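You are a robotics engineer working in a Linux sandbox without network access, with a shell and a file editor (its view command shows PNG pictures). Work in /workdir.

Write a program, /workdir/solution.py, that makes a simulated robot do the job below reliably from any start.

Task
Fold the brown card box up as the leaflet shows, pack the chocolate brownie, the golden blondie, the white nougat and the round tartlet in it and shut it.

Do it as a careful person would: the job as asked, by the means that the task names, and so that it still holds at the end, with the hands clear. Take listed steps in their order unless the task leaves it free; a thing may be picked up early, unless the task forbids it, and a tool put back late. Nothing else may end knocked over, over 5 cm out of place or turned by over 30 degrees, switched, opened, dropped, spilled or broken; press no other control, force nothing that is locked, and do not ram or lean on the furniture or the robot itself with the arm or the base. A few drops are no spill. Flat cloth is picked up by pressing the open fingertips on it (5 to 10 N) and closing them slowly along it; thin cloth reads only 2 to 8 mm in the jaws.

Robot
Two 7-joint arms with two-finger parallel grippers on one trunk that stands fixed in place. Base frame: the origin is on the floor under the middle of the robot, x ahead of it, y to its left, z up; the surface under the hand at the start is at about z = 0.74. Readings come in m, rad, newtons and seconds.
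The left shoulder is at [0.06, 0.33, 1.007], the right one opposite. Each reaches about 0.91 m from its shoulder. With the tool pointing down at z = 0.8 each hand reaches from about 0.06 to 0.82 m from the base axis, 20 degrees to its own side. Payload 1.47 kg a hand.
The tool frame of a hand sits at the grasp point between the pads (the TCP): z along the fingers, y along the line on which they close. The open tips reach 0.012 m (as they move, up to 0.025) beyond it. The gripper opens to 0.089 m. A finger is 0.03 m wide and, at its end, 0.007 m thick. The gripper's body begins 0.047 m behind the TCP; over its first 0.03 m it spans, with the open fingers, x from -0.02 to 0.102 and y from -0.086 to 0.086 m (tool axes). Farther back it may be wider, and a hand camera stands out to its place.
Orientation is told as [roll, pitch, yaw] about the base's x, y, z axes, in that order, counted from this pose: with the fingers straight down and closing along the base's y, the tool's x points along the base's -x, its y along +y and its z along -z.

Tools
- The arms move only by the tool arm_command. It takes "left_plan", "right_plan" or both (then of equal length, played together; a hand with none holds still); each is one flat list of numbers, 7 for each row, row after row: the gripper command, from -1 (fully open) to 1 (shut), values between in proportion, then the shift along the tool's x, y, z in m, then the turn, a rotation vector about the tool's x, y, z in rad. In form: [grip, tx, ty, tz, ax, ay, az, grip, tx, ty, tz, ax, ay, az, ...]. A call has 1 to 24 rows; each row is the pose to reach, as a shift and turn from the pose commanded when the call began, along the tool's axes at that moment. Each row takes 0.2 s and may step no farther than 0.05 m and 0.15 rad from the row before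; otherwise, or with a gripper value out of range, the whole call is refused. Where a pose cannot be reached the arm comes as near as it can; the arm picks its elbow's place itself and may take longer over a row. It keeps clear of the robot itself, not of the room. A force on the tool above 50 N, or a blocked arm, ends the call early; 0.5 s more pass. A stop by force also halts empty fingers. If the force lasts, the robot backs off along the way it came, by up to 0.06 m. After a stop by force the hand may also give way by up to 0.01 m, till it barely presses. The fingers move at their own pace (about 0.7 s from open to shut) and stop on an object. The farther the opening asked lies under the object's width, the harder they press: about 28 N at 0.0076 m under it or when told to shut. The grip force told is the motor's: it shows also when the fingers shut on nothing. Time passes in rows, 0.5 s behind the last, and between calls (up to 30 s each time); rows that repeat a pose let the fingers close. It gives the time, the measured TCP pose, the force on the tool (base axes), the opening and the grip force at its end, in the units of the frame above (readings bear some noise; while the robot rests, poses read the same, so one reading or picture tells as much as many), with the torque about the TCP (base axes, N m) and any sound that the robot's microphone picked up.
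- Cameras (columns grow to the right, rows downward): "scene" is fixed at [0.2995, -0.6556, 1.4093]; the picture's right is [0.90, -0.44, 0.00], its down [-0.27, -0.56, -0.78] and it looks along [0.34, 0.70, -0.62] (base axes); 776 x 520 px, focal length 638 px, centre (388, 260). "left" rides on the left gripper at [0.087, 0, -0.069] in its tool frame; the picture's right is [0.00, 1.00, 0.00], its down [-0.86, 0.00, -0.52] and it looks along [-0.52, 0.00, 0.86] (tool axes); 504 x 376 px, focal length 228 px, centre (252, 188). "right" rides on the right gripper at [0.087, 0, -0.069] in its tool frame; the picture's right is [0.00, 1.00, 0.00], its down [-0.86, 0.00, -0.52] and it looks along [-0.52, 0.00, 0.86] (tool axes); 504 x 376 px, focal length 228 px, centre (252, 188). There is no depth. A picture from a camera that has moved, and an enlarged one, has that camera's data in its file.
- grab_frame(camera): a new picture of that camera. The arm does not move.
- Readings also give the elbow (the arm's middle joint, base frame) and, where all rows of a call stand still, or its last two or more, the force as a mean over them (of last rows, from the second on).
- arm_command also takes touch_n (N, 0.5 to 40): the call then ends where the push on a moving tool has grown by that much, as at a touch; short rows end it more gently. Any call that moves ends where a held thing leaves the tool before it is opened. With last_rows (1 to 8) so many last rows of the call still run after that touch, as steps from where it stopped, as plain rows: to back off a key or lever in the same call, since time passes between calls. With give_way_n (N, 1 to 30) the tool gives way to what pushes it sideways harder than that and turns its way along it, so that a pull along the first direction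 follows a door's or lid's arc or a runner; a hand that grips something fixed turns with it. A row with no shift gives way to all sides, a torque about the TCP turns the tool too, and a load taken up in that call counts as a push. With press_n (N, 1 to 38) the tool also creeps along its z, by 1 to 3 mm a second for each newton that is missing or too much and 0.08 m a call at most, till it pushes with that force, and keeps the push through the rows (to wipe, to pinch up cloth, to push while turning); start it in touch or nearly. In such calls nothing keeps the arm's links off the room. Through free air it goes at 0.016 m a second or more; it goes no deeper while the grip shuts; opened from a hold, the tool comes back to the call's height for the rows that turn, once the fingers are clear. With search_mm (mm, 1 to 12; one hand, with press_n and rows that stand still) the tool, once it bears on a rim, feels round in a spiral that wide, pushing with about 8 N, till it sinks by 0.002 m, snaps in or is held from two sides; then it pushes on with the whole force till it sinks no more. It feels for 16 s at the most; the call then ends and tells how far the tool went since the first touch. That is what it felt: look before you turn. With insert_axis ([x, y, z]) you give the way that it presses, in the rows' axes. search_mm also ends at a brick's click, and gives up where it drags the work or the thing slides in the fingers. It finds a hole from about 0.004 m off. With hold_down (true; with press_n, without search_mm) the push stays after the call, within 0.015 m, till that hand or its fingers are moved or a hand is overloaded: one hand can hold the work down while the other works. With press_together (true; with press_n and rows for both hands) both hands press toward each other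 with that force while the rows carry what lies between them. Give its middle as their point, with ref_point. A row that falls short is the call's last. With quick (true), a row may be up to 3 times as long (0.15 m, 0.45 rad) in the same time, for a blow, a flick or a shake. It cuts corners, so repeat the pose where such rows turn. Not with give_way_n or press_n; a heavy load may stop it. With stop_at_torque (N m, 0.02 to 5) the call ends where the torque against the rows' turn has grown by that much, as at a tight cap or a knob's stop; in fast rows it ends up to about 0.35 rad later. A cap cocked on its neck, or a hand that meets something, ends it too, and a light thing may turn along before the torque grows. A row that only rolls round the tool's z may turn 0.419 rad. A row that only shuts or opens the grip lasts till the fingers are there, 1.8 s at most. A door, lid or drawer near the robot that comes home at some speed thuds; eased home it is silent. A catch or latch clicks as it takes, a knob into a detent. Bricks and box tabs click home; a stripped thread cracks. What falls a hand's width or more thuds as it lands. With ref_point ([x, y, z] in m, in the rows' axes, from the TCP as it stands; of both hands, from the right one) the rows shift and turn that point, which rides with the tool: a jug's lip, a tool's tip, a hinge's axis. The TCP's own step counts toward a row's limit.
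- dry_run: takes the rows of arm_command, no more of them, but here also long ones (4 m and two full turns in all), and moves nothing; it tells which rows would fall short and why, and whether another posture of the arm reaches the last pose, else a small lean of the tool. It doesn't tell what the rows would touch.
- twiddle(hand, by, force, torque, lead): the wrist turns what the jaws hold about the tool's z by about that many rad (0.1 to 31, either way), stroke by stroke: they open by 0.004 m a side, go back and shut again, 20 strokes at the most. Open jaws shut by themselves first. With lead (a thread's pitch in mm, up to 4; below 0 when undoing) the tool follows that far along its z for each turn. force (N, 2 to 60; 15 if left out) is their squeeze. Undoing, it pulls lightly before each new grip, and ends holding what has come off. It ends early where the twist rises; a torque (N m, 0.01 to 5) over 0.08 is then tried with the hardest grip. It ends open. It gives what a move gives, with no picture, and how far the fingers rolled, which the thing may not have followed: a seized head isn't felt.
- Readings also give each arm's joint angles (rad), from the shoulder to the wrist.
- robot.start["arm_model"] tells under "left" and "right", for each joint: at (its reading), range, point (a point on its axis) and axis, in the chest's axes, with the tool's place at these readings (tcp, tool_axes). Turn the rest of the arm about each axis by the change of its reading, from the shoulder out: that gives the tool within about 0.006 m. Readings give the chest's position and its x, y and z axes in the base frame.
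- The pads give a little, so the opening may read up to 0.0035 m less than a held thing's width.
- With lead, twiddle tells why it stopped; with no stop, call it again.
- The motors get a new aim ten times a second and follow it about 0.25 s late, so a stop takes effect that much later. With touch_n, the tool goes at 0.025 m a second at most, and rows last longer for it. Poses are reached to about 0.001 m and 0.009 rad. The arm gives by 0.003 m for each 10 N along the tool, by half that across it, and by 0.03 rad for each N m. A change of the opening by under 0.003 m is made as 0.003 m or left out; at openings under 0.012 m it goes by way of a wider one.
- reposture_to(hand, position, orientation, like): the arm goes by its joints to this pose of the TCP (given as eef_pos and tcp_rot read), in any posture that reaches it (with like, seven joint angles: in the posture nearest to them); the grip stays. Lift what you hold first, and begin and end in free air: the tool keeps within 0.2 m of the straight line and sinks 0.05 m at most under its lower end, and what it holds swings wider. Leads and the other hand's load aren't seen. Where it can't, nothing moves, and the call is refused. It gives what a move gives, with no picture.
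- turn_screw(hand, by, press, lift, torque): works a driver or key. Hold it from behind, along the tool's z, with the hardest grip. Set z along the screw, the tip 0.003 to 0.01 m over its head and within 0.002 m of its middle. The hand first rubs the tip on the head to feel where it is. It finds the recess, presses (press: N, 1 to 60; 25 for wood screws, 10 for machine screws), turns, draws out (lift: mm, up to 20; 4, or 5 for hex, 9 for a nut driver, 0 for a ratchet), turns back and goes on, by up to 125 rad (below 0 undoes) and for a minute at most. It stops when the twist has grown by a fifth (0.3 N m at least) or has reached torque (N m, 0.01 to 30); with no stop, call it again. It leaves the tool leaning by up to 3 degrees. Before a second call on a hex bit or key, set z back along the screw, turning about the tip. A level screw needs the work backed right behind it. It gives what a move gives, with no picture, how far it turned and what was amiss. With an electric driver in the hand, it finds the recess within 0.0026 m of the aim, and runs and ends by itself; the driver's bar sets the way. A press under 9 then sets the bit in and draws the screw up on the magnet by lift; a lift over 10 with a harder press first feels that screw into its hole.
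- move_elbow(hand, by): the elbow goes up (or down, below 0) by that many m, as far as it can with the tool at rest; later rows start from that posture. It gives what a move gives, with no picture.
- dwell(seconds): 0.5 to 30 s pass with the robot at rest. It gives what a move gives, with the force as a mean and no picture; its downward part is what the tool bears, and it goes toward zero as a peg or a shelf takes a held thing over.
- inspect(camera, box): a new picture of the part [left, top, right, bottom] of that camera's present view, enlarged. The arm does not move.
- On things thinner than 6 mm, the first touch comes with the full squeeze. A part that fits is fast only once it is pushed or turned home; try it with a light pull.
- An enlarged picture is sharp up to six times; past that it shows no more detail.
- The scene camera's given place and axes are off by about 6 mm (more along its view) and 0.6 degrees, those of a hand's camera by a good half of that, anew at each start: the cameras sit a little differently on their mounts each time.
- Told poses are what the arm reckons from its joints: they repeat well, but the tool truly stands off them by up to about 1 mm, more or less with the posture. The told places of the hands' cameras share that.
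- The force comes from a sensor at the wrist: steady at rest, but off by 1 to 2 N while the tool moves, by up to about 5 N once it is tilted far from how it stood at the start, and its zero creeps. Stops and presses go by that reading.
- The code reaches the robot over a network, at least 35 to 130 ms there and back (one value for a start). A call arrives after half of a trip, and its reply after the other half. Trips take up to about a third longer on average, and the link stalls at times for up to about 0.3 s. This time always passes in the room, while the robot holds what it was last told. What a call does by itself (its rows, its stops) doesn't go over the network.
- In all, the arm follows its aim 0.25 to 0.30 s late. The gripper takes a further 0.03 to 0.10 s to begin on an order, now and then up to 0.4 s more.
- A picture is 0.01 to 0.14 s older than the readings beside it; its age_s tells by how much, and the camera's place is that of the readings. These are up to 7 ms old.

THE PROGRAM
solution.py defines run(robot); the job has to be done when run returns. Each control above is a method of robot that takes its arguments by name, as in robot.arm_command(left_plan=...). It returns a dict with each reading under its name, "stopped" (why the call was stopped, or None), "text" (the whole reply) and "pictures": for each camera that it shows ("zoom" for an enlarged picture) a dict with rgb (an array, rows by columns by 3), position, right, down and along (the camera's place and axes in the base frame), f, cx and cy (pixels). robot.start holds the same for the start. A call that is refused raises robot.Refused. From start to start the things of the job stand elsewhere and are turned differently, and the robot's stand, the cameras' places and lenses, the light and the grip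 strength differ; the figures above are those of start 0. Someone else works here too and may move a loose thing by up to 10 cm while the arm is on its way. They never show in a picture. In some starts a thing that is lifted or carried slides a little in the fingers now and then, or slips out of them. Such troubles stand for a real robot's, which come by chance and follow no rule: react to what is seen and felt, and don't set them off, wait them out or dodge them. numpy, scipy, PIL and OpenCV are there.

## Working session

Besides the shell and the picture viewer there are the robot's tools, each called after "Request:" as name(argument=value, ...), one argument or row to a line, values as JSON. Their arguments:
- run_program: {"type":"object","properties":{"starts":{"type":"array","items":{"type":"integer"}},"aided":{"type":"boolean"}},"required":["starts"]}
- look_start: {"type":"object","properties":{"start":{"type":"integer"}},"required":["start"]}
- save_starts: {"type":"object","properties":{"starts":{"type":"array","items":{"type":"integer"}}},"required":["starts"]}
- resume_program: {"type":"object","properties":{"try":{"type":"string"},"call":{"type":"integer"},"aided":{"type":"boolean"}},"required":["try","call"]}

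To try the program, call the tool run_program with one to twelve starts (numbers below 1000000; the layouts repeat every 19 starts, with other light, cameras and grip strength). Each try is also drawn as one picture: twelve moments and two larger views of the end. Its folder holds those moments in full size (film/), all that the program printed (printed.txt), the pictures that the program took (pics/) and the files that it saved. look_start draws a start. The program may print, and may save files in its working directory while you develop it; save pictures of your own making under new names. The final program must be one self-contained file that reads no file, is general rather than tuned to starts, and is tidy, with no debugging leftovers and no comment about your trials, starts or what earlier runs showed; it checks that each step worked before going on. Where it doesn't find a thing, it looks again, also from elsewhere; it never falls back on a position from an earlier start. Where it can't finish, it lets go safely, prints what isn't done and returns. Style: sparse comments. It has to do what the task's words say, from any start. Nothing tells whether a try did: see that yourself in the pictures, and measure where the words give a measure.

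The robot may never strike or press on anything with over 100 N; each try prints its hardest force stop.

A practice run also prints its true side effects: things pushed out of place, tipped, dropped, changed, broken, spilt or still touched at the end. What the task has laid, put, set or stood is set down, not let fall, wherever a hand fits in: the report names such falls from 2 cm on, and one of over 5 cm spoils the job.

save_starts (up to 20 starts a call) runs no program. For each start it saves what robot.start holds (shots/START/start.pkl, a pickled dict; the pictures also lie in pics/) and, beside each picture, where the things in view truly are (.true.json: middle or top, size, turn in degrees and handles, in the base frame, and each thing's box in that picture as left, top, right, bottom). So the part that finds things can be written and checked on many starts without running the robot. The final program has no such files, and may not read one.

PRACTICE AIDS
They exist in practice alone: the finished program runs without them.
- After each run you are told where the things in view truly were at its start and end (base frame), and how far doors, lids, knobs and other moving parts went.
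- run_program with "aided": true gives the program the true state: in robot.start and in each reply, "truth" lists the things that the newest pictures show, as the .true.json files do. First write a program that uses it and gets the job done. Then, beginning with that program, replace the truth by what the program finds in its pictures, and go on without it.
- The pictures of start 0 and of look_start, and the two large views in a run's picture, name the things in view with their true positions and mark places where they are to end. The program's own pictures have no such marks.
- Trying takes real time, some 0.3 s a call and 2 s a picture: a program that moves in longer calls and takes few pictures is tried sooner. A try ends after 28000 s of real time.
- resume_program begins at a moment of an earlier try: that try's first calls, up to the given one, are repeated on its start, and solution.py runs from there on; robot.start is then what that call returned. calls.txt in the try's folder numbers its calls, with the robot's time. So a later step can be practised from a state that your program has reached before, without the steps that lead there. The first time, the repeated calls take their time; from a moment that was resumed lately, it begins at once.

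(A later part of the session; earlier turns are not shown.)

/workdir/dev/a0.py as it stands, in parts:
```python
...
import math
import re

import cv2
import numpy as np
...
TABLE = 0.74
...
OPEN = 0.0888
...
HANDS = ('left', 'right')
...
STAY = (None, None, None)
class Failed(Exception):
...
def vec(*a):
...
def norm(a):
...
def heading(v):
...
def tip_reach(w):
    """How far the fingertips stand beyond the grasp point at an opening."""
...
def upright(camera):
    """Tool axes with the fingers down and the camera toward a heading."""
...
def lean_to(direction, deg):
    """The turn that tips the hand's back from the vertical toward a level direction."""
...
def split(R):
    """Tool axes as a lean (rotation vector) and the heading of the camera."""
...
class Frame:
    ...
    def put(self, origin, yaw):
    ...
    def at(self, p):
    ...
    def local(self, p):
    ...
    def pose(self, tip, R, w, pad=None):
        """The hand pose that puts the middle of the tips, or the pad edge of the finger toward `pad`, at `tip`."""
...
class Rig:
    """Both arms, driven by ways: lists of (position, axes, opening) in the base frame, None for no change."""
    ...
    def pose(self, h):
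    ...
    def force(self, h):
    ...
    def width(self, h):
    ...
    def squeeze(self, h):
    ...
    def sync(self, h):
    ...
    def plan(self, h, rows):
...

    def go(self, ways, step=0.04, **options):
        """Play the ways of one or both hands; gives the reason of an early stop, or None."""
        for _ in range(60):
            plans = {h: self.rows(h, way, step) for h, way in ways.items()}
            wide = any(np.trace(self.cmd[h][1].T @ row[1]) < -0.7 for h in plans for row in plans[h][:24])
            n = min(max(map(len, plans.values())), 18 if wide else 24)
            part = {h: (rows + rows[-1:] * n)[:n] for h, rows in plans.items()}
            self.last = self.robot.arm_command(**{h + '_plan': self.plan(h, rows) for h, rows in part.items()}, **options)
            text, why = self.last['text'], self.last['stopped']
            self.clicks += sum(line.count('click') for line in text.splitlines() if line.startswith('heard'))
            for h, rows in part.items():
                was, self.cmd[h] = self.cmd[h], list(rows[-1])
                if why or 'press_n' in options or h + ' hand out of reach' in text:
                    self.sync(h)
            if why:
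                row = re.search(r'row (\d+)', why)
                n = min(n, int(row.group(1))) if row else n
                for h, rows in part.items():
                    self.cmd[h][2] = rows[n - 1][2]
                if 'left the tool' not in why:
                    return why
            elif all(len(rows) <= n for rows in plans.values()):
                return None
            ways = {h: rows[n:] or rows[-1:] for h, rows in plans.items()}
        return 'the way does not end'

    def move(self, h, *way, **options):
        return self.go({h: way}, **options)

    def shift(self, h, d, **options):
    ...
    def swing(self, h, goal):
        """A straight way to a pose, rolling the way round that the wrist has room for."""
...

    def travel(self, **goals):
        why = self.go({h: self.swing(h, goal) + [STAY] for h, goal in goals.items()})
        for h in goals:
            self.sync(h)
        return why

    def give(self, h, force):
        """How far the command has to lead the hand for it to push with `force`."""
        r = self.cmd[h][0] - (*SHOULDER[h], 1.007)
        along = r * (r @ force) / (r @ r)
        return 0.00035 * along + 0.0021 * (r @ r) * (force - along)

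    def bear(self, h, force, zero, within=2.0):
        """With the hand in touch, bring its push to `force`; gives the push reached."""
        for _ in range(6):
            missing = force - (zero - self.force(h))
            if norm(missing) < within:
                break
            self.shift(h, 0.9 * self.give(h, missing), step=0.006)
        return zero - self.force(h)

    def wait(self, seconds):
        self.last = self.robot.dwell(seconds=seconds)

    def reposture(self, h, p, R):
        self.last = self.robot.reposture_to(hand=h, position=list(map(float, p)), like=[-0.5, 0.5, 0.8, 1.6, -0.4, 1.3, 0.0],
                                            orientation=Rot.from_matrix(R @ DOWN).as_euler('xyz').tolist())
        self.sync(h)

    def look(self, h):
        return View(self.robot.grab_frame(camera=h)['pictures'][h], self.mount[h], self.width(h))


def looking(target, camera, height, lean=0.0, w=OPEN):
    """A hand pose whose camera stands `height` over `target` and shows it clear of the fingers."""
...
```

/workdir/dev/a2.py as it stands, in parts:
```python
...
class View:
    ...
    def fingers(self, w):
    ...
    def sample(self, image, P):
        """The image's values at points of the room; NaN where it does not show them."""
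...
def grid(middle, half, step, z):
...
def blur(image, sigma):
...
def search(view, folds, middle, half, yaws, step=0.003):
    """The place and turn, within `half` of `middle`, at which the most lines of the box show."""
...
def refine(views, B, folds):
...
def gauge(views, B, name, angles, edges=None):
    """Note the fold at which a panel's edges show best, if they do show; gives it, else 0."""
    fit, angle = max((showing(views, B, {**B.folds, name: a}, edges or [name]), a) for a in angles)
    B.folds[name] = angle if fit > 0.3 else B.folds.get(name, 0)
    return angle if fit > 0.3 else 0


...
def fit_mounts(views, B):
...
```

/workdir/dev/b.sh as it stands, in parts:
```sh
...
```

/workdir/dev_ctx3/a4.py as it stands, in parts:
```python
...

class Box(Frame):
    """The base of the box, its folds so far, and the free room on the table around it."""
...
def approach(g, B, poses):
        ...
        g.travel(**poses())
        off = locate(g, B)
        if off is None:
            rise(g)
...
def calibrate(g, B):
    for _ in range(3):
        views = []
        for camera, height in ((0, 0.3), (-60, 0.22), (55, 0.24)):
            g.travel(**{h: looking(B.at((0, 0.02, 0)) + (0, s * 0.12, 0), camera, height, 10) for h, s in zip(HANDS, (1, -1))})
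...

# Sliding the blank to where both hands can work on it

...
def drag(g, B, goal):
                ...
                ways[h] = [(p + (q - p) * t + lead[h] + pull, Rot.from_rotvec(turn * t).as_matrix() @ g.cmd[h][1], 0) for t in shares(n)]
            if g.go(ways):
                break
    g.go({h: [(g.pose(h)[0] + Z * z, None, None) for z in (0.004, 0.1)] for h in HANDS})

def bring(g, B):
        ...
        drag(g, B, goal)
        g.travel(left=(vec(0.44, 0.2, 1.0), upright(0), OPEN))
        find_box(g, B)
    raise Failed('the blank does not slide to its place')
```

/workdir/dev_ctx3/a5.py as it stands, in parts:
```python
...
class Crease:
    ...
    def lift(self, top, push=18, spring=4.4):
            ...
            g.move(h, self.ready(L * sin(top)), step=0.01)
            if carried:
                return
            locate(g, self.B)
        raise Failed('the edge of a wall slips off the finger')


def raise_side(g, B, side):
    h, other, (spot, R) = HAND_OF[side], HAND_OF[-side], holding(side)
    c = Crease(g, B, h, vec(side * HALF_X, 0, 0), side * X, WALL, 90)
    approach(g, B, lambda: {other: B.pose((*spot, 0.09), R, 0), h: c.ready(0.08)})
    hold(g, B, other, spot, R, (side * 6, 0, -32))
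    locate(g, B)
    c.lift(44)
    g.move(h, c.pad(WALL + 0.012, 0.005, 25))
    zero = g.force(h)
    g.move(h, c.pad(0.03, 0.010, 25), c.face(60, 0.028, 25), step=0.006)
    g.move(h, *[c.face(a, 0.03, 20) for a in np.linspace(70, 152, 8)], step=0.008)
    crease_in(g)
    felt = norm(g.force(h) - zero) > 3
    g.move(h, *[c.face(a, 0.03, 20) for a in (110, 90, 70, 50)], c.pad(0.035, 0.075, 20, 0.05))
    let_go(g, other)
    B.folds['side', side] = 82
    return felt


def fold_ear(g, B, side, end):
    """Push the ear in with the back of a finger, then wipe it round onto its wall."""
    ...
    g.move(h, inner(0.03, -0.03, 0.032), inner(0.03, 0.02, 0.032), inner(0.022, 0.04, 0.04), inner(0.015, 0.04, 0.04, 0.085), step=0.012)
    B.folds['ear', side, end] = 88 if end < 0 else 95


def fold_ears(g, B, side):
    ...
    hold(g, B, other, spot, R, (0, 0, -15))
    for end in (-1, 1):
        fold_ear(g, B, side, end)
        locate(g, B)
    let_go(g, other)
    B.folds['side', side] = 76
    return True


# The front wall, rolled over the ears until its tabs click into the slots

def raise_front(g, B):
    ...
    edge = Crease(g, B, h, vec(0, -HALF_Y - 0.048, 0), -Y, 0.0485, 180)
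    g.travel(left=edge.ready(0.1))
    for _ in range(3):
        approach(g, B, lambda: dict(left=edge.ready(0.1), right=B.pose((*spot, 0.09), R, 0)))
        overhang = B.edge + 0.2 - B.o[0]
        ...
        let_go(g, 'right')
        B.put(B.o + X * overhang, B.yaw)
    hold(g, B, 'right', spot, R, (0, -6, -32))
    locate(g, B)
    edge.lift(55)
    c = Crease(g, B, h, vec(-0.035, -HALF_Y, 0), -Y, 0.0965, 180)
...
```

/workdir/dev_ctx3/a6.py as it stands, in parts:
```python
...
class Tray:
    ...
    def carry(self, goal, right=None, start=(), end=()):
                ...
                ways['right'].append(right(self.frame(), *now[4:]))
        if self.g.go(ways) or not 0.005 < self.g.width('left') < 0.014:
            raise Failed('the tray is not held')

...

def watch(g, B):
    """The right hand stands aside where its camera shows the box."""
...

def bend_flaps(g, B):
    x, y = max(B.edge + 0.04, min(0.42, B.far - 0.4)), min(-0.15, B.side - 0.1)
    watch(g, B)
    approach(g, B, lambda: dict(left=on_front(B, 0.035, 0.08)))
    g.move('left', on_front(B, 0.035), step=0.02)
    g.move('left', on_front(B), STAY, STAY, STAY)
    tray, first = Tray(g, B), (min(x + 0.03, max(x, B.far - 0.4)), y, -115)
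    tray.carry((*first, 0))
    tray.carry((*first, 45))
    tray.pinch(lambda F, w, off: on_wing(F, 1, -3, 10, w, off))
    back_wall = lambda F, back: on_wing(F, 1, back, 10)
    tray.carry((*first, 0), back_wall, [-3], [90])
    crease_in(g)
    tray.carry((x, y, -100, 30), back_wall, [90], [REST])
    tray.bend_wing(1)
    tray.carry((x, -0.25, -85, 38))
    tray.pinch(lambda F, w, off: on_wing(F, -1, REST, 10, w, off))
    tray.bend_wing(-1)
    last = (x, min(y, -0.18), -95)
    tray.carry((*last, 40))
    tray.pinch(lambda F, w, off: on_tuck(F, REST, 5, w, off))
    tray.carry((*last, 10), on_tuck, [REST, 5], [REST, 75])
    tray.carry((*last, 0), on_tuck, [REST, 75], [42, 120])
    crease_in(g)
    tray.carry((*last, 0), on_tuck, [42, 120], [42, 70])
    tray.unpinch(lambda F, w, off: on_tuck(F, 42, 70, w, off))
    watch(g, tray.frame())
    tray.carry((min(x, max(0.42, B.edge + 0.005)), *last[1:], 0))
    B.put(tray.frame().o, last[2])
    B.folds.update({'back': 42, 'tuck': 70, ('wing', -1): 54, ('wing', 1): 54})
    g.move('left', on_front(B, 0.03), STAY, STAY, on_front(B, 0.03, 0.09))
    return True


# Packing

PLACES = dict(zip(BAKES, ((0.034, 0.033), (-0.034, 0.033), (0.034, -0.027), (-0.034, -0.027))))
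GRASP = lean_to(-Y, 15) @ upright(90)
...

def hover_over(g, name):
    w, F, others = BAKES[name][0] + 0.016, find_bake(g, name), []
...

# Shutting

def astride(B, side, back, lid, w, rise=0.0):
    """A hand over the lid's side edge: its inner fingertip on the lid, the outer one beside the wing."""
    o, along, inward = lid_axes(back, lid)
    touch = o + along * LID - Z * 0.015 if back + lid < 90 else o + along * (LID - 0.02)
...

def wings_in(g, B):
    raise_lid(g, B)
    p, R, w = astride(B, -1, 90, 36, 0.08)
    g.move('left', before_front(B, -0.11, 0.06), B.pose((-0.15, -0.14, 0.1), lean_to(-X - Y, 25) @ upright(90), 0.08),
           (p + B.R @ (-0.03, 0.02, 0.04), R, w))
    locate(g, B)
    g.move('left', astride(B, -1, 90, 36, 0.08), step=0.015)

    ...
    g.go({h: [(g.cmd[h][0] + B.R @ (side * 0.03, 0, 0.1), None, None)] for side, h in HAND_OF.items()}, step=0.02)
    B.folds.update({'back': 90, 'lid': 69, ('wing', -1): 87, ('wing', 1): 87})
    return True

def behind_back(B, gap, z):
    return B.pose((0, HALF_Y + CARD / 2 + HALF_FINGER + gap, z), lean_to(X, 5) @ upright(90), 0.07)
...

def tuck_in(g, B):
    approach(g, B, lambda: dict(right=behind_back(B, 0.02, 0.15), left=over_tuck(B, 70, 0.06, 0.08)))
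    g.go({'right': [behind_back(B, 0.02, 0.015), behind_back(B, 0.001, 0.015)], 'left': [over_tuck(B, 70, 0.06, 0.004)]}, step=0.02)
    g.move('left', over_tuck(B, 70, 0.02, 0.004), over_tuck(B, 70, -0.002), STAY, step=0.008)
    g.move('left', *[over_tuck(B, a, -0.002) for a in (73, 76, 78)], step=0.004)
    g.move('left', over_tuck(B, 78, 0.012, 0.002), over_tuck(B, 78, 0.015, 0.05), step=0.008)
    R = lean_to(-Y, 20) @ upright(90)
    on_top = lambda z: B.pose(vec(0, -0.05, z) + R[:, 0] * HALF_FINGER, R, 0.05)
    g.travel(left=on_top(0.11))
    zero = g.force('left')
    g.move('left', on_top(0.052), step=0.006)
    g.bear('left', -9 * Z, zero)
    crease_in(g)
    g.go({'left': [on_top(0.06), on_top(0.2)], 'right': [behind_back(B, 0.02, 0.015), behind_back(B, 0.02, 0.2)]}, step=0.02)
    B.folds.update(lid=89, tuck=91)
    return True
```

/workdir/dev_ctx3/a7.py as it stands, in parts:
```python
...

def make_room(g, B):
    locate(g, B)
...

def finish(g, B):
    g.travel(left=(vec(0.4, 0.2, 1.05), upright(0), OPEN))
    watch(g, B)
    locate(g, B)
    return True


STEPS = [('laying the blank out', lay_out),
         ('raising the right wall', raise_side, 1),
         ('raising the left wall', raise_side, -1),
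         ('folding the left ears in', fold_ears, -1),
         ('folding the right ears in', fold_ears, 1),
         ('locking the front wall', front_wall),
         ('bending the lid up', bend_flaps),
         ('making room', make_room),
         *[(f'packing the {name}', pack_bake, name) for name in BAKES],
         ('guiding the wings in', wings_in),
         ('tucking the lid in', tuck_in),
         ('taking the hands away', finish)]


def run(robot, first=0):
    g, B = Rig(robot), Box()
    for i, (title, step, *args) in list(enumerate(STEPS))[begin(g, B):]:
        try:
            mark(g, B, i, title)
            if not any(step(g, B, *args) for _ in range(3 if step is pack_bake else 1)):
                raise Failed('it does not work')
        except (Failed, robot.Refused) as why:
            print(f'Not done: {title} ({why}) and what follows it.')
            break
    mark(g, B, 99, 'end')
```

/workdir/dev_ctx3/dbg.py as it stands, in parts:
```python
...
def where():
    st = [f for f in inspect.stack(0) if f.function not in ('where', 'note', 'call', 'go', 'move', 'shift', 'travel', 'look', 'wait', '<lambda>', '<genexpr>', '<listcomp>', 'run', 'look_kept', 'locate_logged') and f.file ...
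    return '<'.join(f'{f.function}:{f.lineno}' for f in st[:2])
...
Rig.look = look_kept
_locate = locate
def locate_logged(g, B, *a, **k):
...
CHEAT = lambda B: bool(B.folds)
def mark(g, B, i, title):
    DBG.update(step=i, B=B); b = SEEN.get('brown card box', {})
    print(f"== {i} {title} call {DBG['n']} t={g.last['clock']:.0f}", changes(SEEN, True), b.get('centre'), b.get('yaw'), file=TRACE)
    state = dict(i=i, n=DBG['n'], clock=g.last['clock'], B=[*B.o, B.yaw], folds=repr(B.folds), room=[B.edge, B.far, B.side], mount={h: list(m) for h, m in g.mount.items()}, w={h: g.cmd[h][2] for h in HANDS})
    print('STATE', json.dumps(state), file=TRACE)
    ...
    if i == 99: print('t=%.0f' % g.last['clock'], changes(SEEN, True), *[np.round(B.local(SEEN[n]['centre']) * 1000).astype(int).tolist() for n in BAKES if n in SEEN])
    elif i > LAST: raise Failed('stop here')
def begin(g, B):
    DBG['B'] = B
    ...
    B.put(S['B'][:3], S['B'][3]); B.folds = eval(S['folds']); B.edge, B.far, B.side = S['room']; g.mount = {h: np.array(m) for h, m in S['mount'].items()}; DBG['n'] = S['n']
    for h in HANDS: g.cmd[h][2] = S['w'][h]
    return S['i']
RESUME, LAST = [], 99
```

```bash
cd /workdir/dev; cat >> a3.py <<'E'


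def top_view(view, F, half):
    """The colours around a frame on the level of a bake's top, in steps of 2 mm."""
    return view.sample(blur(view.colour, 1), F.at(grid((0, 0), half, 0.002, BAKE_TOP)))


def strayed(before, view, F):
    """How far the bake whose top looked as `before` lies from F; None if it is not near."""
    windows = np.lib.stride_tricks.sliding_window_view(top_view(view, F, 0.038), before.shape)[:, :, 0]
    a, b = (np.nan_to_num(np.where(np.isnan(windows + before), np.nan, c) - np.nanmean(c + 0 * (windows + before), (2, 3), keepdims=True)) for c in (windows, before))
    fit = np.sum(a * b, (2, 3, 4)) / np.sqrt(np.sum(a * a, (2, 3, 4)) * np.sum(b * b, (2, 3, 4)))
    i, j = np.unravel_index(fit.argmax(), fit.shape)
    return 0.002 * (vec(i, j, 0) - vec(len(fit) // 2, len(fit) // 2, 0)), fit.max()
E
cat > /tmp/t5.py <<'E'
import sys; sys.path.insert(0,'/workdir/dev')
from trk import *
for s in shots(r'^(8|9|10|11) (hover|pack_bake:975).* left','048*'):
    name=N[int(s['tag'].split()[0])-8]; t=s['T'].get(name)
    if not t: continue
    c=np.array(t['centre']); v=view_of(s); p,R,w=s['hands']['left']; yaw=heading(R[:,0])-90
    if 'hover' in s['tag']:
        before={h:top_view(v,Frame((*c[:2],BOARD),yaw),h) for h in (0.018,0.022,0.026)}; continue
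    foot=p[2]+R[2,2]*tip_reach(w)-0.006; out=[]
    for h,b in before.items():
        d,f=strayed(b,v,Frame((*c[:2],foot),yaw)); bad=max(strayed(b,v,Frame((*(c[:2]+q),foot),yaw))[1] for q in ((.03,0),(-.03,0),(0,.03),(.025,-.025)))
        out.append(f'{(d[:2]*1000).round()} {f:.2f}/{bad:.2f}')
    print(s['id'],name.split()[1],*out)
E
python3 /tmp/t5.py 2>&1 | grep -v -i warn
```

```text
048/1:41 brownie [0. 2.] 0.55/0.41 [  6. -16.] 0.34/0.39 [ 2. -2.] 0.50/0.36
048/1:47 blondie [20. -4.] 0.72/0.53 [-2.  0.] 0.66/0.46 [-2.  0.] 0.63/0.45
048/1:53 nougat [ 0. -2.] 0.75/0.57 [ 0. -2.] 0.79/0.39 [ 0. -2.] 0.74/0.45
048/1:59 tartlet [ 0. -2.] 0.67/0.48 [ 0. -2.] 0.78/0.44 [ 0. -2.] 0.84/0.45
048/10:45 brownie [-14. -12.] 0.59/0.58 [-12. -16.] 0.55/0.55 [-12. -12.] 0.42/0.72
048/10:51 blondie [-20.  -6.] 0.51/0.56 [ 0. -2.] 0.51/0.89 [0. 0.] 0.35/0.46
048/10:57 nougat [0. 0.] 0.63/0.35 [0. 0.] 0.66/0.33 [0. 0.] 0.44/0.29
048/10:63 tartlet [ 0. -2.] 0.54/0.44 [ 0. -2.] 0.67/0.33 [ 0. -2.] 0.62/0.40
048/16:41 brownie [-20.  -8.] 0.55/0.44 [-16.  -8.] 0.46/0.61 [ 0. -2.] 0.42/0.54
048/16:47 blondie [-18. -10.] 0.46/0.47 [-14. -10.] 0.45/0.90 [-2.  0.] 0.22/0.52
048/16:53 nougat [0. 0.] 0.69/0.30 [0. 0.] 0.72/0.84 [0. 0.] 0.57/0.33
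048/16:59 tartlet [-20. -10.] 0.47/0.46 [-2.  0.] 0.59/0.78 [ 0. -2.] 0.60/0.65
048/8:41 brownie [0. 6.] 0.34/0.39 [10. -6.] 0.27/0.31 [8. 2.] 0.37/0.53
```

```bash
cd /workdir; for s in 1 10 16 8; do awk '/^== 8/{exit} /!!/' runs/048_start$s/trace.txt | sed -E 's/^[0-9]+ ([a-z_]+:[0-9]+<?[a-z_]*)[^!]*!!/\1/; s/left hand out of reach, approached as far as the arm can/L-OOR/; s/right hand out of reach, approached as far as the arm can/R-OOR/' | cut -c1-130 | uniq -c; grep -o "LIM[lr]" runs/048_start$s/trace.txt | sort | uniq -c | tr '\n' ' '; echo; done; sed -n 1,3p runs/048_start16/calls.txt | cut -c1-200; grep -n reposture runs/048_start16/calls.txt | cut -c1-100; nproc
```

```text
      1 let_go:650<roll_front stopped in row 7 (left hand): the held thing left the tool; the commanded pose is now the 
      1 roll_front:801<front_wall heard: click, click
     37 LIMl 
      1 roll_front:801<front_wall heard: click, click
      1 LIMl 
      1 roll_front:801<front_wall heard: click, click
      1 LIMl 
      1 roll_front:793<front_wall stopped in row 2 (left hand): the held thing left the tool; the commanded pose is now the 
      1 roll_front:801<front_wall heard: click, click
      1 watch:892<bend_flaps R-OOR: row 18 (row 18: joint 2, 6, 7 at its end (1 is at the shoulder); short by 0.009 m and 0.105
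      1 watch:892<bend_flaps R-OOR: row 1 (row 1: joint 2, 6, 7 at its end (1 is at the shoulder); short by 0.01 m and 0.105 ra
      1 LIMl      44 LIMr 
1 3.7 s reposture_to
2 7.5 s reposture_to
3 9.2 s arm_command
1:1 3.7 s reposture_to
2:2 7.5 s reposture_to
2
```

```bash
cd /workdir/dev; python3 - <<'E'
import re
def sub(f, old, new, count=1):
    s = open(f).read(); assert old in s, (f, old[:50]); open(f, 'w').write(s.replace(old, new) if count == 0 else s.replace(old, new, count))
def cut(f, a, b, new):
    s = open(f).read(); i = s.index(a); j = s.index(b, i + 1) if b else len(s); open(f, 'w').write(s[:i] + new + s[j:])

cut('a0.py', '    def go(', '    def move(', '''    def go(self, ways, step=0.04, **options):
        """Play the ways of one or both hands; true if a touch that was asked for ended them."""
        for _ in range(60):
            plans = {h: self.rows(h, way, step) for h, way in ways.items()}
            wide = any(np.trace(self.cmd[h][1].T @ row[1]) < -0.7 for h in plans for row in plans[h][:24])
            n = min(max(map(len, plans.values())), 18 if wide else 24)
            part = {h: (rows + rows[-1:] * n)[:n] for h, rows in plans.items()}
            self.last = self.robot.arm_command(**{h + '_plan': self.plan(h, rows) for h, rows in part.items()}, **options)
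            text, why, short = self.last['text'], self.last['stopped'], 0
            self.clicks += sum(line.count('click') for line in text.splitlines() if line.startswith('heard'))
            row = re.search(r'row (\\d+)', why or '')
            n = min(n, int(row.group(1))) if row else n
            for h, rows in part.items():
                self.cmd[h] = list(rows[n - 1])
                if why or h + ' hand out of reach' in text:
                    self.sync(h)
                    short = max(short, norm(self.cmd[h][0] - rows[-1][0]))
            if why and 'left the tool' not in why:
                if 'touch_n' in options:
                    return True
                raise Failed('a hand has run into something')
            if not why and all(len(rows) <= n for rows in plans.values()):
                if short > 0.012:
                    raise Failed('an arm does not reach')
                return False
            ways = {h: rows[n:] or rows[-1:] for h, rows in plans.items()}
        raise Failed('a move does not come to its end')

''')
cut('a0.py', '    def travel(', '    def give(', '''    def travel(self, **goals):
        self.go({h: self.swing(h, goal) + [STAY] for h, goal in goals.items()})

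    def settle(self, **goals):
        """Travel through free air and take up the easy posture, out of which the arms wind themselves as they work."""
        self.rise()
        with suppress(Failed):
            self.travel(**goals)
        for h, (p, R, _) in goals.items():
            with suppress(self.robot.Refused):
                self.reposture(h, p, R)

    def rise(self, height=0.2):
        low = [h for h in HANDS if self.pose(h)[0][2] < TABLE + height - 0.01]
        if low:
            with suppress(Failed):
                self.go({h: [(vec(*self.pose(h)[0][:2], TABLE + height), None, None)] for h in low}, step=0.025)

    def withdraw(self):
        """Let go and back the hands off along their fingers."""
        for h in HANDS:
            self.sync(h)
            p, R, _ = self.cmd[h]
            with suppress(Failed, self.robot.Refused):
                self.move(h, (None, None, min(OPEN, self.width(h) + 0.015)), STAY, STAY, (p - R[:, 2] * 0.06, None, None), step=0.015)
        self.rise()

    def stiffly(self, **goals):
        """Go to poses under load, making up for what the arms give."""
        self.go({h: [goal, STAY] for h, goal in goals.items()}, step=0.006)
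        self.go({h: [(2 * p - self.pose(h)[0], None, None)] for h, (p, _, _) in goals.items()}, step=0.006)

''')
sub('a0.py', 'import re\n', 'import re\nfrom contextlib import suppress\n')

cut('a3.py', '\n\ndef top_view(', None, '''

def floor_view(view, B):
    """The colours in the box on the level of a bake's top, in steps of 2 mm."""
    return view.sample(blur(view.colour, 1), B.at(grid((0, 0), 0.08, 0.002, CARD + BAKE_TOP)))


def landed(before, after):
    """Where in the box a bake has come to lie, from two floor views; None if nothing has."""
    change = np.linalg.norm(np.nan_to_num(after - before - np.nanmedian(after - before, (0, 1))), axis=2)
    cover = cv2.blur(np.clip(change / 0.3, 0, 1).astype('f4'), (23, 23), borderType=cv2.BORDER_CONSTANT)
    i, j = np.unravel_index(cover.argmax(), cover.shape)
    return 0.002 * vec(i - 40, j - 40) if cover.max() > 0.6 else None
''')

cut('a4.py', 'class Box(', '# Sliding the blank', '''PARKED = {'left': (vec(0.44, 0.2, 1.0), upright(0), OPEN), 'right': (vec(0.42, -0.46, 1.0), upright(0), OPEN)}


class Box(Frame):
    """The base of the box, its folds so far, the free room around it and where the bakes were last seen."""

    def __init__(self):
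        super().__init__((0.55, -0.15, TABLE), -100)
        self.folds, self.bakes = {}, {}
        self.edge = self.far = self.side = self.floor = None


def apart(F, G):
    return norm(F.o - G.o) + 0.002 * abs(F.yaw - G.yaw)


def overview(g, **places):
    R = lean_to(-X, 30) @ upright(0)
    g.settle(**{h: (vec(*p, 1.1), R, OPEN) for h, p in places.items()})
    return [g.look(h) for h in places]


def find_box(g, B):
    for place in ((0.44, -0.2), (0.36, -0.3), (0.5, -0.1), (0.36, -0.1)):
        view, = overview(g, right=place)
        F, fit = refine([view], search(view, B.folds, (place[0] + 0.09, place[1] + 0.04), 0.3, np.arange(-280, 80, 2)), B.folds)
        if fit > 0.4:
            return B.put(F.o, F.yaw)
    raise Failed('the box is not to be seen')


def find_bake(g, name, view=None):
    for place in ((0.44, 0.2), (0.36, 0.3), (0.5, 0.1), (0.4, 0.0)):
        view = view or overview(g, left=place)[0]
        F, fit = spot_bake(view, name, (0.55, place[1]), 0.3)
        if fit > 0.58:
            return F
        view = None
    raise Failed(f'the {name} is not to be seen')


def survey(g, B):
    for h, y in zip(HANDS, (0.25, -0.3)):
        g.reposture(h, (0.45, y, 1.0), upright(0))
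    views = overview(g, left=(0.44, 0.2), right=(0.44, -0.2))
    B.edge, B.far = free_depth(views)
    B.bakes = {name: find_bake(g, name, views[0]) for name in BAKES}
    B.side = min(F.o[1] for F in B.bakes.values()) - 0.08
    find_box(g, B)


def above(B, hands=HANDS, camera=0, height=0.3):
    return {h: looking(B.at((0, 0.02, 0)) + Y * y, camera, height, 10) for h, y in zip(hands, (0.12, -0.12))}


def calibrate(g, B):
    for _ in range(3):
        views = []
        for camera, height in ((55, 0.24), (-60, 0.22), (0, 0.3)):
            g.travel(**above(B, HANDS, camera, height))
            views += [(h, g.look(h)) for h in HANDS]
        F, mounts, fit = fit_mounts(views, B)
        if fit > 0.6:
            g.mount = mounts
            return B.put(F.o, F.yaw)
        g.settle(left=PARKED['left'])
        find_box(g, B)
    raise Failed('the views of the blank do not agree')


def locate(views, B):
    near, fit = refine(views, B, B.folds)
    far, better = refine(views, search(views[0], B.folds, B.o, 0.12, B.yaw + np.arange(-40, 41, 2)), B.folds)
    return (far, better) if better > fit + 0.1 else (near, fit)


def view_box(g, B, hands=HANDS):
    """Look at the box from above and note where it is; gives the views."""
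    for _ in range(4):
        g.settle(**above(B, hands))
        views = [g.look(h) for h in hands]
        F, fit = locate(views, B)
        if fit < 0.35:
            g.settle(left=PARKED['left'])
            find_box(g, B)
            g.settle(right=PARKED['right'])
            continue
        off = apart(F, B)
        B.put(F.o, F.yaw)
        if off < 0.04:
            return views
    raise Failed('the box cannot be made out from above')


def approach(g, B, poses, hands=HANDS):
    """Take the hands to their poses over the box, and after it if it has been moved meanwhile."""
    for _ in range(3):
        g.travel(**poses())
        was, (F, fit) = Frame(B.o, B.yaw), refine([g.look(h) for h in hands], B, B.folds)
        if fit > 0.4 and apart(F, B) < 0.008:
            return
        view_box(g, B, hands)
        if apart(was, B) < 0.005:
            return g.travel(**poses())
        if 'front' not in B.folds:
            bring(g, B)
            view_box(g, B)
    raise Failed('the box does not stay in its place')


''')
sub('a4.py', '''            if g.go(ways):
                break
''', '''            g.go(ways)
''')
sub('a4.py', "g.travel(left=(vec(0.44, 0.2, 1.0), upright(0), OPEN))\n        find_box", "g.settle(left=PARKED['left'])\n        find_box")

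sub('a5.py', '''            if carried:
                return
            locate(g, self.B)
''', '''            if carried:
                return
''')
cut('a5.py', 'def raise_side(', 'def fold_ear(', '''def raise_side(g, B, side):
    h, other, (spot, R) = HAND_OF[side], HAND_OF[-side], holding(side)
    c = Crease(g, B, h, vec(side * HALF_X, 0, 0), side * X, WALL, 90)
    approach(g, B, lambda: {other: B.pose((*spot, 0.09), R, 0), h: c.ready(0.08)})
    hold(g, B, other, spot, R, (side * 6, 0, -32))
    if B.folds.get(('side', side), 0) < 14:
        c.lift(44)
    g.move(h, c.pad(WALL + 0.012, 0.005, 25))
    g.move(h, c.pad(0.03, 0.010, 25), c.face(60, 0.028, 25), step=0.006)
    g.move(h, *[c.face(a, 0.03, 20) for a in np.linspace(70, 152, 8)], step=0.008)
    crease_in(g)
    g.move(h, *[c.face(a, 0.03, 20) for a in (110, 90, 70, 50)], c.pad(0.035, 0.075, 20, 0.05))
    let_go(g, other)
    B.folds['side', side] = 82
    return gauge(view_box(g, B), B, ('side', side), range(14, 100, 2)) > 70


''')
sub('a5.py', "    B.folds['ear', side, end] = 88 if end < 0 else 95\n", "    B.folds['ear', side, end] = 90\n")
cut('a5.py', "    for end in (-1, 1):\n        fold_ear", '# The front wall', '''    for end in (-1, 1):
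        if B.folds.get(('ear', side, end), 0) < 78:
            fold_ear(g, B, side, end)
    let_go(g, other)
    views = view_box(g, B)
    gauge(views, B, ('side', side), range(50, 100, 2))
    return min([gauge(views, B, ('ear', side, end), range(10, 125, 3)) for end in (-1, 1)]) >= 78


''')
sub('a5.py', "    hold(g, B, 'right', spot, R, (0, -6, -32))\n    locate(g, B)\n", "    hold(g, B, 'right', spot, R, (0, -6, -32))\n")
sub('a5.py', "        B.put(B.o + X * overhang, B.yaw)\n", "        B.put(B.o + X * overhang, B.yaw)\n        view_box(g, B)\n")
sub('a5.py', "    g.travel(left=edge.ready(0.1))\n    for _ in range(3):\n", "    for _ in range(3):\n        g.travel(left=edge.ready(0.1))\n")
sub('a2.py', '''    B.folds[name] = angle if fit > 0.3 else B.folds.get(name, 0)
    return angle if fit > 0.3 else 0
''', '''    B.folds[name] = angle if fit > 0.3 else 0
    return B.folds[name]
''')
sub('a2.py', "Note the fold at which a panel's edges show best, if they do show; gives it, else 0.", "Note and give the fold at which a panel's edges show best; 0 if they show at none.")

sub('a6.py', "        if self.g.go(ways) or not 0.005 <", "        self.g.go(ways)\n        if not 0.005 <")
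cut('a6.py', 'def watch(', '# Packing', '''def bend_flaps(g, B):
    x, y = max(B.edge + 0.04, min(0.42, B.far - 0.4)), min(-0.15, B.side - 0.1)
    view_box(g, B)
    g.settle(right=PARKED['right'])
    approach(g, B, lambda: dict(left=on_front(B, 0.035, 0.08)), ['left'])
    g.move('left', on_front(B, 0.035), step=0.02)
    g.move('left', on_front(B), STAY, STAY, STAY)
    tray, first = Tray(g, B), (min(x + 0.03, max(x, B.far - 0.4)), y, -115)
    tray.carry((*first, 0))
    tray.carry((*first, 45))
    tray.pinch(lambda F, w, off: on_wing(F, 1, -3, 10, w, off))
    back_wall = lambda F, back: on_wing(F, 1, back, 10)
    tray.carry((*first, 0), back_wall, [-3], [90])
    crease_in(g)
    tray.carry((x, y, -100, 30), back_wall, [90], [REST])
    tray.bend_wing(1)
    tray.carry((x, -0.25, -85, 38))
    tray.pinch(lambda F, w, off: on_wing(F, -1, REST, 10, w, off))
    tray.bend_wing(-1)
    last = (x, min(y, -0.18), -95)
    tray.carry((*last, 40))
    tray.pinch(lambda F, w, off: on_tuck(F, REST, 5, w, off))
    tray.carry((*last, 10), on_tuck, [REST, 5], [REST, 75])
    tray.carry((*last, 0), on_tuck, [REST, 75], [42, 120])
    crease_in(g)
    tray.carry((*last, 0), on_tuck, [42, 120], [42, 70])
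    tray.unpinch(lambda F, w, off: on_tuck(F, 42, 70, w, off))
    tray.carry((min(x, max(0.42, B.edge + 0.005)), *last[1:], 0))
    B.put(tray.frame().o, last[2])
    B.folds.update({'back': 40, 'tuck': 70, ('wing', -1): 54, ('wing', 1): 54})
    g.move('left', on_front(B, 0.03), STAY, STAY, on_front(B, 0.03, 0.09))
    g.settle(right=PARKED['right'])
    B.floor = floor_view(view_box(g, B, ['left'])[0], B)
    return True


''')
cut('a6.py', 'def hover_over(', '# Shutting', '''def hover_over(g, B, name):
    F, others = B.bakes[name], []
    for _ in range(6):
        G = grasp_frame(F, name, others)
        g.travel(left=G.pose((0, 0, 0.07), GRASP, OPEN))
        view = g.look('left')
        F, fit = spot_bake(view, name, F.o, 0.12)
        if fit < 0.58:
            F = find_bake(g, name)
            continue
        others = [N.o for N, fit in (spot_bake(view, n, F.o, 0.08) for n in BAKES if n != name) if fit > 0.5 and norm(N.o - F.o) > 0.04]
        B.bakes[name] = grasp_frame(F, name, others)
        if norm(F.o - G.o) < 0.012 and abs(B.bakes[name].yaw - G.yaw) < 20:
            return B.bakes[name]
    raise Failed(f'the {name} cannot be made out from near by')


def reach_round(g, B, name):
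    """Set the open fingers down on both sides of a bake; gives its frame, on what it lies on."""
    w = BAKES[name][0] + 0.018
    for _ in range(4):
        F = hover_over(g, B, name)
        g.move('left', F.pose((0, 0, 0.045), GRASP, w), STAY, STAY, F.pose((0, 0, 0.036), GRASP, w), step=0.015)
        if g.move('left', F.pose((0, 0, 0.006), GRASP, w), step=0.004, touch_n=3) is False:
            G, fit = spot_bake(g.look('left'), name, F.o, 0.008)
            if fit > 0.3 and norm(G.o - F.o) < 0.005:
                return F
        g.move('left', F.pose((0, 0, 0.07), GRASP, w), step=0.015)
    raise Failed(f'the fingers do not get round the {name}')


def pack_bake(g, B, name):
    h, size, place = 'left', BAKES[name][0], PLACES[name]
    F = reach_round(g, B, name)
    for w in size - np.arange(0.004, 0.017, 0.003):
        g.move(h, F.pose((0, 0, 0.006), GRASP, w), STAY, STAY, STAY)
        if g.squeeze(h) > 2.8:
            break
    g.move(h, F.pose((0, 0, 0.02), GRASP, w), F.pose((0, 0, 0.056), GRASP, w), step=0.012)
    R = lean_to(-np.sign(place[0]) * X, 6) @ GRASP
    if g.squeeze(h) > 1:
        g.travel(left=B.pose((*place, 0.068), R, w))
    if g.squeeze(h) > 1:
        g.look(h)
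        g.move(h, B.pose((*place, 0.058), R, w))
        g.move(h, B.pose((*place, 0.014), R, w), step=0.005, touch_n=4)
    g.move(h, (None, None, size + 0.005), STAY, STAY)
    g.shift(h, -0.075 * g.cmd[h][1][:, 2], step=0.015)
    before, B.floor = B.floor, floor_view(view_box(g, B, [h])[0], B)
    return landed(before, B.floor) is not None


''')
sub('a6.py', "def wings_in(g, B):\n    raise_lid(g, B)\n", "def wings_in(g, B):\n    view_box(g, B)\n    raise_lid(g, B)\n")
sub('a6.py', "    locate(g, B)\n    g.move('left', astride", "    g.move('left', astride")
cut('a6.py', "    B.folds.update({'back': 90, 'lid': 69", 'def behind_back', '''    B.folds.update({'back': 91, 'lid': 68, ('wing', -1): 87, ('wing', 1): 87})
    return gauge(view_box(g, B), B, 'lid', range(40, 92), LID_EDGES) > 60


''')
sub('a6.py', "# Shutting\n", "# Shutting\n\nLID_EDGES = [('wing', -1), ('wing', 1), 'tuck']\n\n")
cut('a6.py', 'def tuck_in(', None, '''def tuck_in(g, B):
    approach(g, B, lambda: dict(right=behind_back(B, 0.02, 0.15), left=over_tuck(B, 70, 0.06, 0.08)))
    stop = behind_back(B, -0.001, 0.015)
    g.go({'right': [behind_back(B, 0.02, 0.015), stop], 'left': [over_tuck(B, 68, 0.06, 0.004)]}, step=0.02)
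    g.move('left', over_tuck(B, 68, 0.02, 0.004), step=0.008)
    g.stiffly(left=over_tuck(B, 70, -0.005), right=stop)
    lead = g.cmd['left'][0] - over_tuck(B, 70, -0.005)[0]
    g.move('left', *[(over_tuck(B, a, -0.005)[0] + lead, None, None) for a in (73, 76, 78)], step=0.004)
    g.go({'left': [over_tuck(B, 78, 0.012, 0.002), over_tuck(B, 78, 0.015, 0.04)], 'right': [behind_back(B, 0.02, 0.015)]}, step=0.008)
    g.rise()
    B.folds.update(lid=77, tuck=96)
    return gauge(view_box(g, B), B, 'lid', range(60, 92), LID_EDGES) > 74


def press_lid(g, B):
    on_top = lambda z: B.pose((0, -0.048, z), lean_to(-Y, 30) @ upright(0), 0)
    g.settle(right=PARKED['right'])
    approach(g, B, lambda: dict(left=on_top(0.13)), ['left'])
    g.move('left', on_top(0.085))
    zero = g.force('left')
    g.move('left', on_top(0.052), step=0.005)
    g.bear('left', -10 * Z, zero)
    crease_in(g)
    let_go(g, 'left')
    B.folds.update(lid=89, tuck=91)
    views = view_box(g, B)
    return gauge(views, B, 'lid', range(70, 94), LID_EDGES) > 86 and showing(views, B, B.folds, ['rim']) > 0.3
''')
cut('a7.py', 'def make_room', None, '''def finish(g, B):
    g.settle(**PARKED)
    return True


STEPS = [('laying the blank out', 1, lay_out),
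         ('raising the right wall', 2, raise_side, 1),
         ('raising the left wall', 2, raise_side, -1),
         ('folding the left ears in', 2, fold_ears, -1),
         ('folding the right ears in', 2, fold_ears, 1),
         ('locking the front wall', 1, front_wall),
         ('bending the lid up', 1, bend_flaps),
         *[(f'packing the {name}', 3, pack_bake, name) for name in BAKES],
         ('guiding the wings in', 1, wings_in),
         ('tucking the lid in', 2, tuck_in),
         ('pressing the lid down', 2, press_lid),
         ('taking the hands away', 1, finish)]


def run(robot):
    g, B = Rig(robot), Box()
    for i, (title, tries, step, *args) in list(enumerate(STEPS))[begin(g, B):]:
        mark(g, B, i, title)
        if i > LAST:
            break
        for _ in range(tries):
            try:
                if verdict(step(g, B, *args)):
                    break
                why = 'it does not hold'
            except (Failed, robot.Refused) as error:
                why = error
                print('FAIL', why, file=TRACE)
                g.withdraw()
        else:
            print(f'Not done: {title} ({why}) and what follows it.')
            break
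    mark(g, B, 99, 'end')
''')
cut('dbg.py', '_locate = locate', 'def mark(', '''def now_true(n):
    T = {t['name'].replace('brown card box ', ''): t for s in SHOTS[-n:] for t in s['truth']}
    return T, true_frame(T)
_locate = locate
def locate(views, B):
    F, fit = _locate(views, B); T, G = now_true(len(views))
    if G:
        print('   locate', where(), 'off %.1f' % (apart(F, B) * 1000), 'err', np.round(G.local(F.o)[:2] * 1000, 1), round(F.yaw - G.yaw, 1), 'f%.2f' % fit, file=TRACE)
        if CHEAT and (apart(F, G) > 0.006 or fit < 0.35): print('   CHEAT locate', file=TRACE); return G, 1
    return F, fit
_gauge = gauge
def gauge(views, B, name, *a):
    angle = _gauge(views, B, name, *a); true = SEEN[NAMES[name]]['now']
    print('   gauge', NAMES[name], angle, 'true %.0f' % true, file=TRACE)
    if CHEAT and abs(angle - true) > (2 if name == 'lid' else 6): print('   CHEAT gauge', file=TRACE); B.folds[name] = angle = true
    return angle
_landed = landed
def landed(*a):
    at = _landed(*a); name = list(BAKES)[DBG['step'] - 7]; true = DBG['B'].local(SEEN[name]['centre'])[:2]
    print('   landed', at if at is None else np.round(at * 1000), 'true', np.round(true * 1000), file=TRACE)
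    if CHEAT and (at is None) != (np.abs(true).max() > 0.07): print('   CHEAT landed', file=TRACE); return true if at is None else None
    return at
_spot = spot_bake
def spot_bake(view, name, middle, half, *a):
    F, fit = _spot(view, name, middle, half, *a)
    if half < 0.01:
        true = np.array(SEEN[name]['centre']); off = norm((true - middle)[:2])
        print('   bottom f%.2f' % fit, 'seen %.1f' % (norm(F.o - middle) * 1000), 'true %.1f' % (off * 1000), file=TRACE)
        if CHEAT and (off < 0.005) != (fit > 0.3 and norm(F.o - middle) < 0.005): print('   CHEAT bottom', file=TRACE); return Frame((*true[:2], F.o[2]), F.yaw), 1
    return F, fit
def verdict(ok):
    if not ok: print('FAIL check', file=TRACE)
    return ok
CHEAT = True
''')
sub('dbg.py', "    elif i > LAST: raise Failed('stop here')\n", "")
sub('dbg.py', "w={h: g.cmd[h][2] for h in HANDS})", "w={h: g.cmd[h][2] for h in HANDS}, bakes={n: [*F.o, F.yaw] for n, F in B.bakes.items()})")
sub('dbg.py', "    for h in HANDS: g.cmd[h][2] = S['w'][h]\n", "    for h in HANDS: g.cmd[h][2] = S['w'][h]\n    B.bakes = {n: Frame(v[:3], v[3]) for n, v in S['bakes'].items()}\n    if 7 <= S['i'] <= 10: B.floor = floor_view(g.look('left'), B)\n")
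sub('dbg.py', "'look_kept', 'locate_logged')", "'look_kept', 'locate', 'settle', 'reposture', 'rise')")
sub('dbg.py', "b.get('centre'), b.get('yaw'), file=TRACE)", "b.get('centre'), b.get('yaw'), file=TRACE)\n    print('JOINTS', *[np.round(g.last[h + '_joint angles'], 1).tolist() for h in HANDS], file=TRACE)")
E
cd /workdir; sed -i 's/if g.move(.left., F.pose((0, 0, 0.006), GRASP, w), step=0.004, touch_n=3) is False:/if not g.move('"'left'"', F.pose((0, 0, 0.006), GRASP, w), step=0.004, touch_n=3):/' dev/a6.py; dev/b.sh; python3 -m pyflakes solution.py 2>/dev/null | head; sed -n 1,200p dev/fake.py | head -70 | cut -c1-160
```

```text
"""kinematic stand-in: python3 dev/fake.py start [x y yaw] -> runs solution.run, reports reach + hand clearance"""
import warnings; warnings.simplefilter("ignore")
import os, sys, pickle, json, importlib.util, inspect, numpy as np
from scipy.spatial.transform import Rotation as Rot
from scipy.spatial import cKDTree
DOWN = np.diag([-1.0, 1.0, -1.0])
def tip(w): return float(np.interp(w, [0, 0.02, 0.04, 0.05, 0.06, 0.075, 0.0888], [0.0245, 0.0252, 0.0245, 0.0232, 0.0215, 0.0178, 0.0130]))
def boxpts(x0, x1, y0, y1, z0, z1, d=0.006):
    g = [np.linspace(a, b, max(2, int(abs(b - a) / d) + 1)) for a, b in ((x0, x1), (y0, y1), (z0, z1))]
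    P = np.stack(np.meshgrid(*g, indexing='ij'), -1); m = np.ones(P.shape[:3], bool); m[1:-1, 1:-1, 1:-1] = False
    return P[m]
def cyl(r, z0, z1):
    a = np.linspace(0, 2 * np.pi, 36, endpoint=False)
    return np.array([(r * np.cos(t), r * np.sin(t), z) for t in a for z in np.arange(z0, z1, 0.008)])
FIX = np.vstack([boxpts(-.022, .022, -.051, .051, -.1, -.047), boxpts(-.056, -.032, -.025, .025, -.12, -.08), boxpts(.075, .108, -.022, .022, -.1, -.06),
                 boxpts(.03, .08, -.012, .012, -.15, -.09), cyl(.046, -.29, -.085)])
def hand(w):
    t = tip(w); out = [FIX]
    for s in (-1, 1):
        out.append(boxpts(-.016, .016, s * w / 2, s * (w / 2 + .006), t - .039, t, .004))
        for u in np.linspace(0, 1, 10): out.append(boxpts(-.016 + .006 * u, .016 - .006 * u, s * (w / 2 + .005 + .033 * u), s * (w / 2 + .006 + .033 * u), t - .
        out.append(boxpts(-.016, .016, s * w / 2, s * (w / 2 + .041), t - .07, t - .046))
    return np.vstack(out)
class Arm:
    def __init__(s, m, chest):
        s.at = np.array(m['at']); s.rng = np.array(m['range']); s.pt = np.array(m['point']) + chest; s.ax = np.array(m['axis']); s.ax /= np.linalg.norm(s.ax, ax
        s.tcp = np.array(m['tcp']) + chest; s.R = Rot.from_matrix(np.array(m['tool_axes']).T).as_matrix(); s.q = s.at.copy()
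    def fk(s, q):
        R, t = np.eye(3), np.zeros(3); P, A = [], []
        for i in range(7):
            P.append(R @ s.pt[i] + t); A.append(R @ s.ax[i])
            Ri = Rot.from_rotvec(s.ax[i] * (q[i] - s.at[i])).as_matrix()
            t = t + R @ (s.pt[i] - Ri @ s.pt[i]); R = R @ Ri
        return R @ s.tcp + t, R @ s.R, np.array(P), np.array(A)
    def ik(s, p, R, n=40):
        q = s.q.copy(); mid = s.rng.mean(1); half = (s.rng[:, 1] - s.rng[:, 0]) / 2
        for it in range(n):
            p1, R1, P, A = s.fk(q)
            e = np.r_[p - p1, 0.3 * Rot.from_matrix(R @ R1.T).as_rotvec()]
            if it > 3 and np.linalg.norm(e) < 2e-4: break
            J = np.vstack([np.cross(A, p1 - P).T, 0.3 * A.T])
            Ji = J.T @ np.linalg.inv(J @ J.T + 1e-4 * np.eye(6))
            u = (q - mid) / half
            dq = Ji @ e + (np.eye(7) - Ji @ J) @ (-0.6 * u ** 5) * (it < 20)
            q = np.clip(q + dq * min(1, 0.3 / np.abs(dq).max()), s.rng[:, 0], s.rng[:, 1])
        s.q = q
        return np.linalg.norm(e)
    def links(s):
        P = s.fk(s.q)[2]
        return np.vstack([np.linspace(P[3], P[4], 14), np.linspace(P[4], P[6], 5)])
QUIET = [False]; WORST = {}
class Fake:
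    class Refused(Exception): pass
    def __init__(s, start, box=None):
        s.start = pickle.load(open(f'/workdir/shots/{start}/start.pkl', 'rb'))
        s.truth = json.load(open(f'/workdir/shots/{start}/pics/000_scene.true.json'))['things']
        if box:
            for t in s.truth:
                if t['name'] == 'brown card box': t['centre'] = [box[0], box[1], 0.741]; t['yaw'] = box[2]
        s.start['truth'] = s.truth; s.r = dict(s.start); s.rows = 0; s.calls = 0
        s.arm = {h: Arm(s.start['arm_model'][h], np.array(s.start['chest position'])) for h in ('left', 'right')}
        s.cmd = {h: [np.array(s.r[h + '_eef_pos']), Rot.from_euler('xyz', s.r[h + '_tcp_rot']).as_matrix() @ DOWN, 0.0888] for h in s.arm}
    def arm_command(s, left_plan=None, right_plan=None, **kw):
        plans = {h: np.reshape(p, (-1, 7)) for h, p in (('left', left_plan), ('right', right_plan)) if p}
        base = {h: list(s.cmd[h]) for h in plans}; worst = {}; gap = 9; arm = 9; low = 9; lim = {}
        n = len(next(iter(plans.values()))); s.rows += n + 2.5; s.calls += 1
        for k in range(n):
            for h, P in plans.items():
                p, R, _ = base[h]; s.cmd[h] = [p + R @ P[k, 1:4], R @ Rot.from_rotvec(P[k, 4:]).as_matrix(), (1 - P[k, 0]) / 2 * 0.0888]
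                a = s.arm[h]; worst[h] = max(worst.get(h, 0), a.ik(*s.cmd[h][:2]))
```

```bash
cd /workdir; python3 - <<'E'
s=open('dev/a0.py').read()
s=s.replace("for h, goal in goals.items()})\n\n    def settle","for h, goal in goals.items()})\n        for h in goals:\n            self.sync(h)\n\n    def settle",1)
open('dev/a0.py','w').write(s)
E
dev/b.sh; cat > dev/sum.sh <<'E'
#!/bin/bash
# sum.sh run -> one compact block per start
for d in /workdir/runs/$1_start*; do echo "## ${d##*_} $(grep '^== 99' $d/trace.txt | cut -d' ' -f4- | cut -c1-150)"; 
awk '/^==/{s=$2} /FAIL|CHEAT|!!/ && !/heard: click, click$/ {print s": "$0}' $d/trace.txt | sed -E 's/(left|right) hand out of reach, approached as far as the arm can/OOR-\1/; s/ +/ /g; s/\|[lr]\[[^|!]*//g; s/(brownie|blondie|tartlet|nougat|box)\[[^ ]* //g' | cut -c1-150 | uniq | head -${2:-8}; done
E
chmod +x dev/sum.sh; grep -n "def travel" -A5 solution.py
```

```text
202:    def travel(self, **goals):
203-        self.go({h: self.swing(h, goal) + [STAY] for h, goal in goals.items()})
204-        for h in goals:
205-            self.sync(h)
206-
207-    def settle(self, **goals):
```

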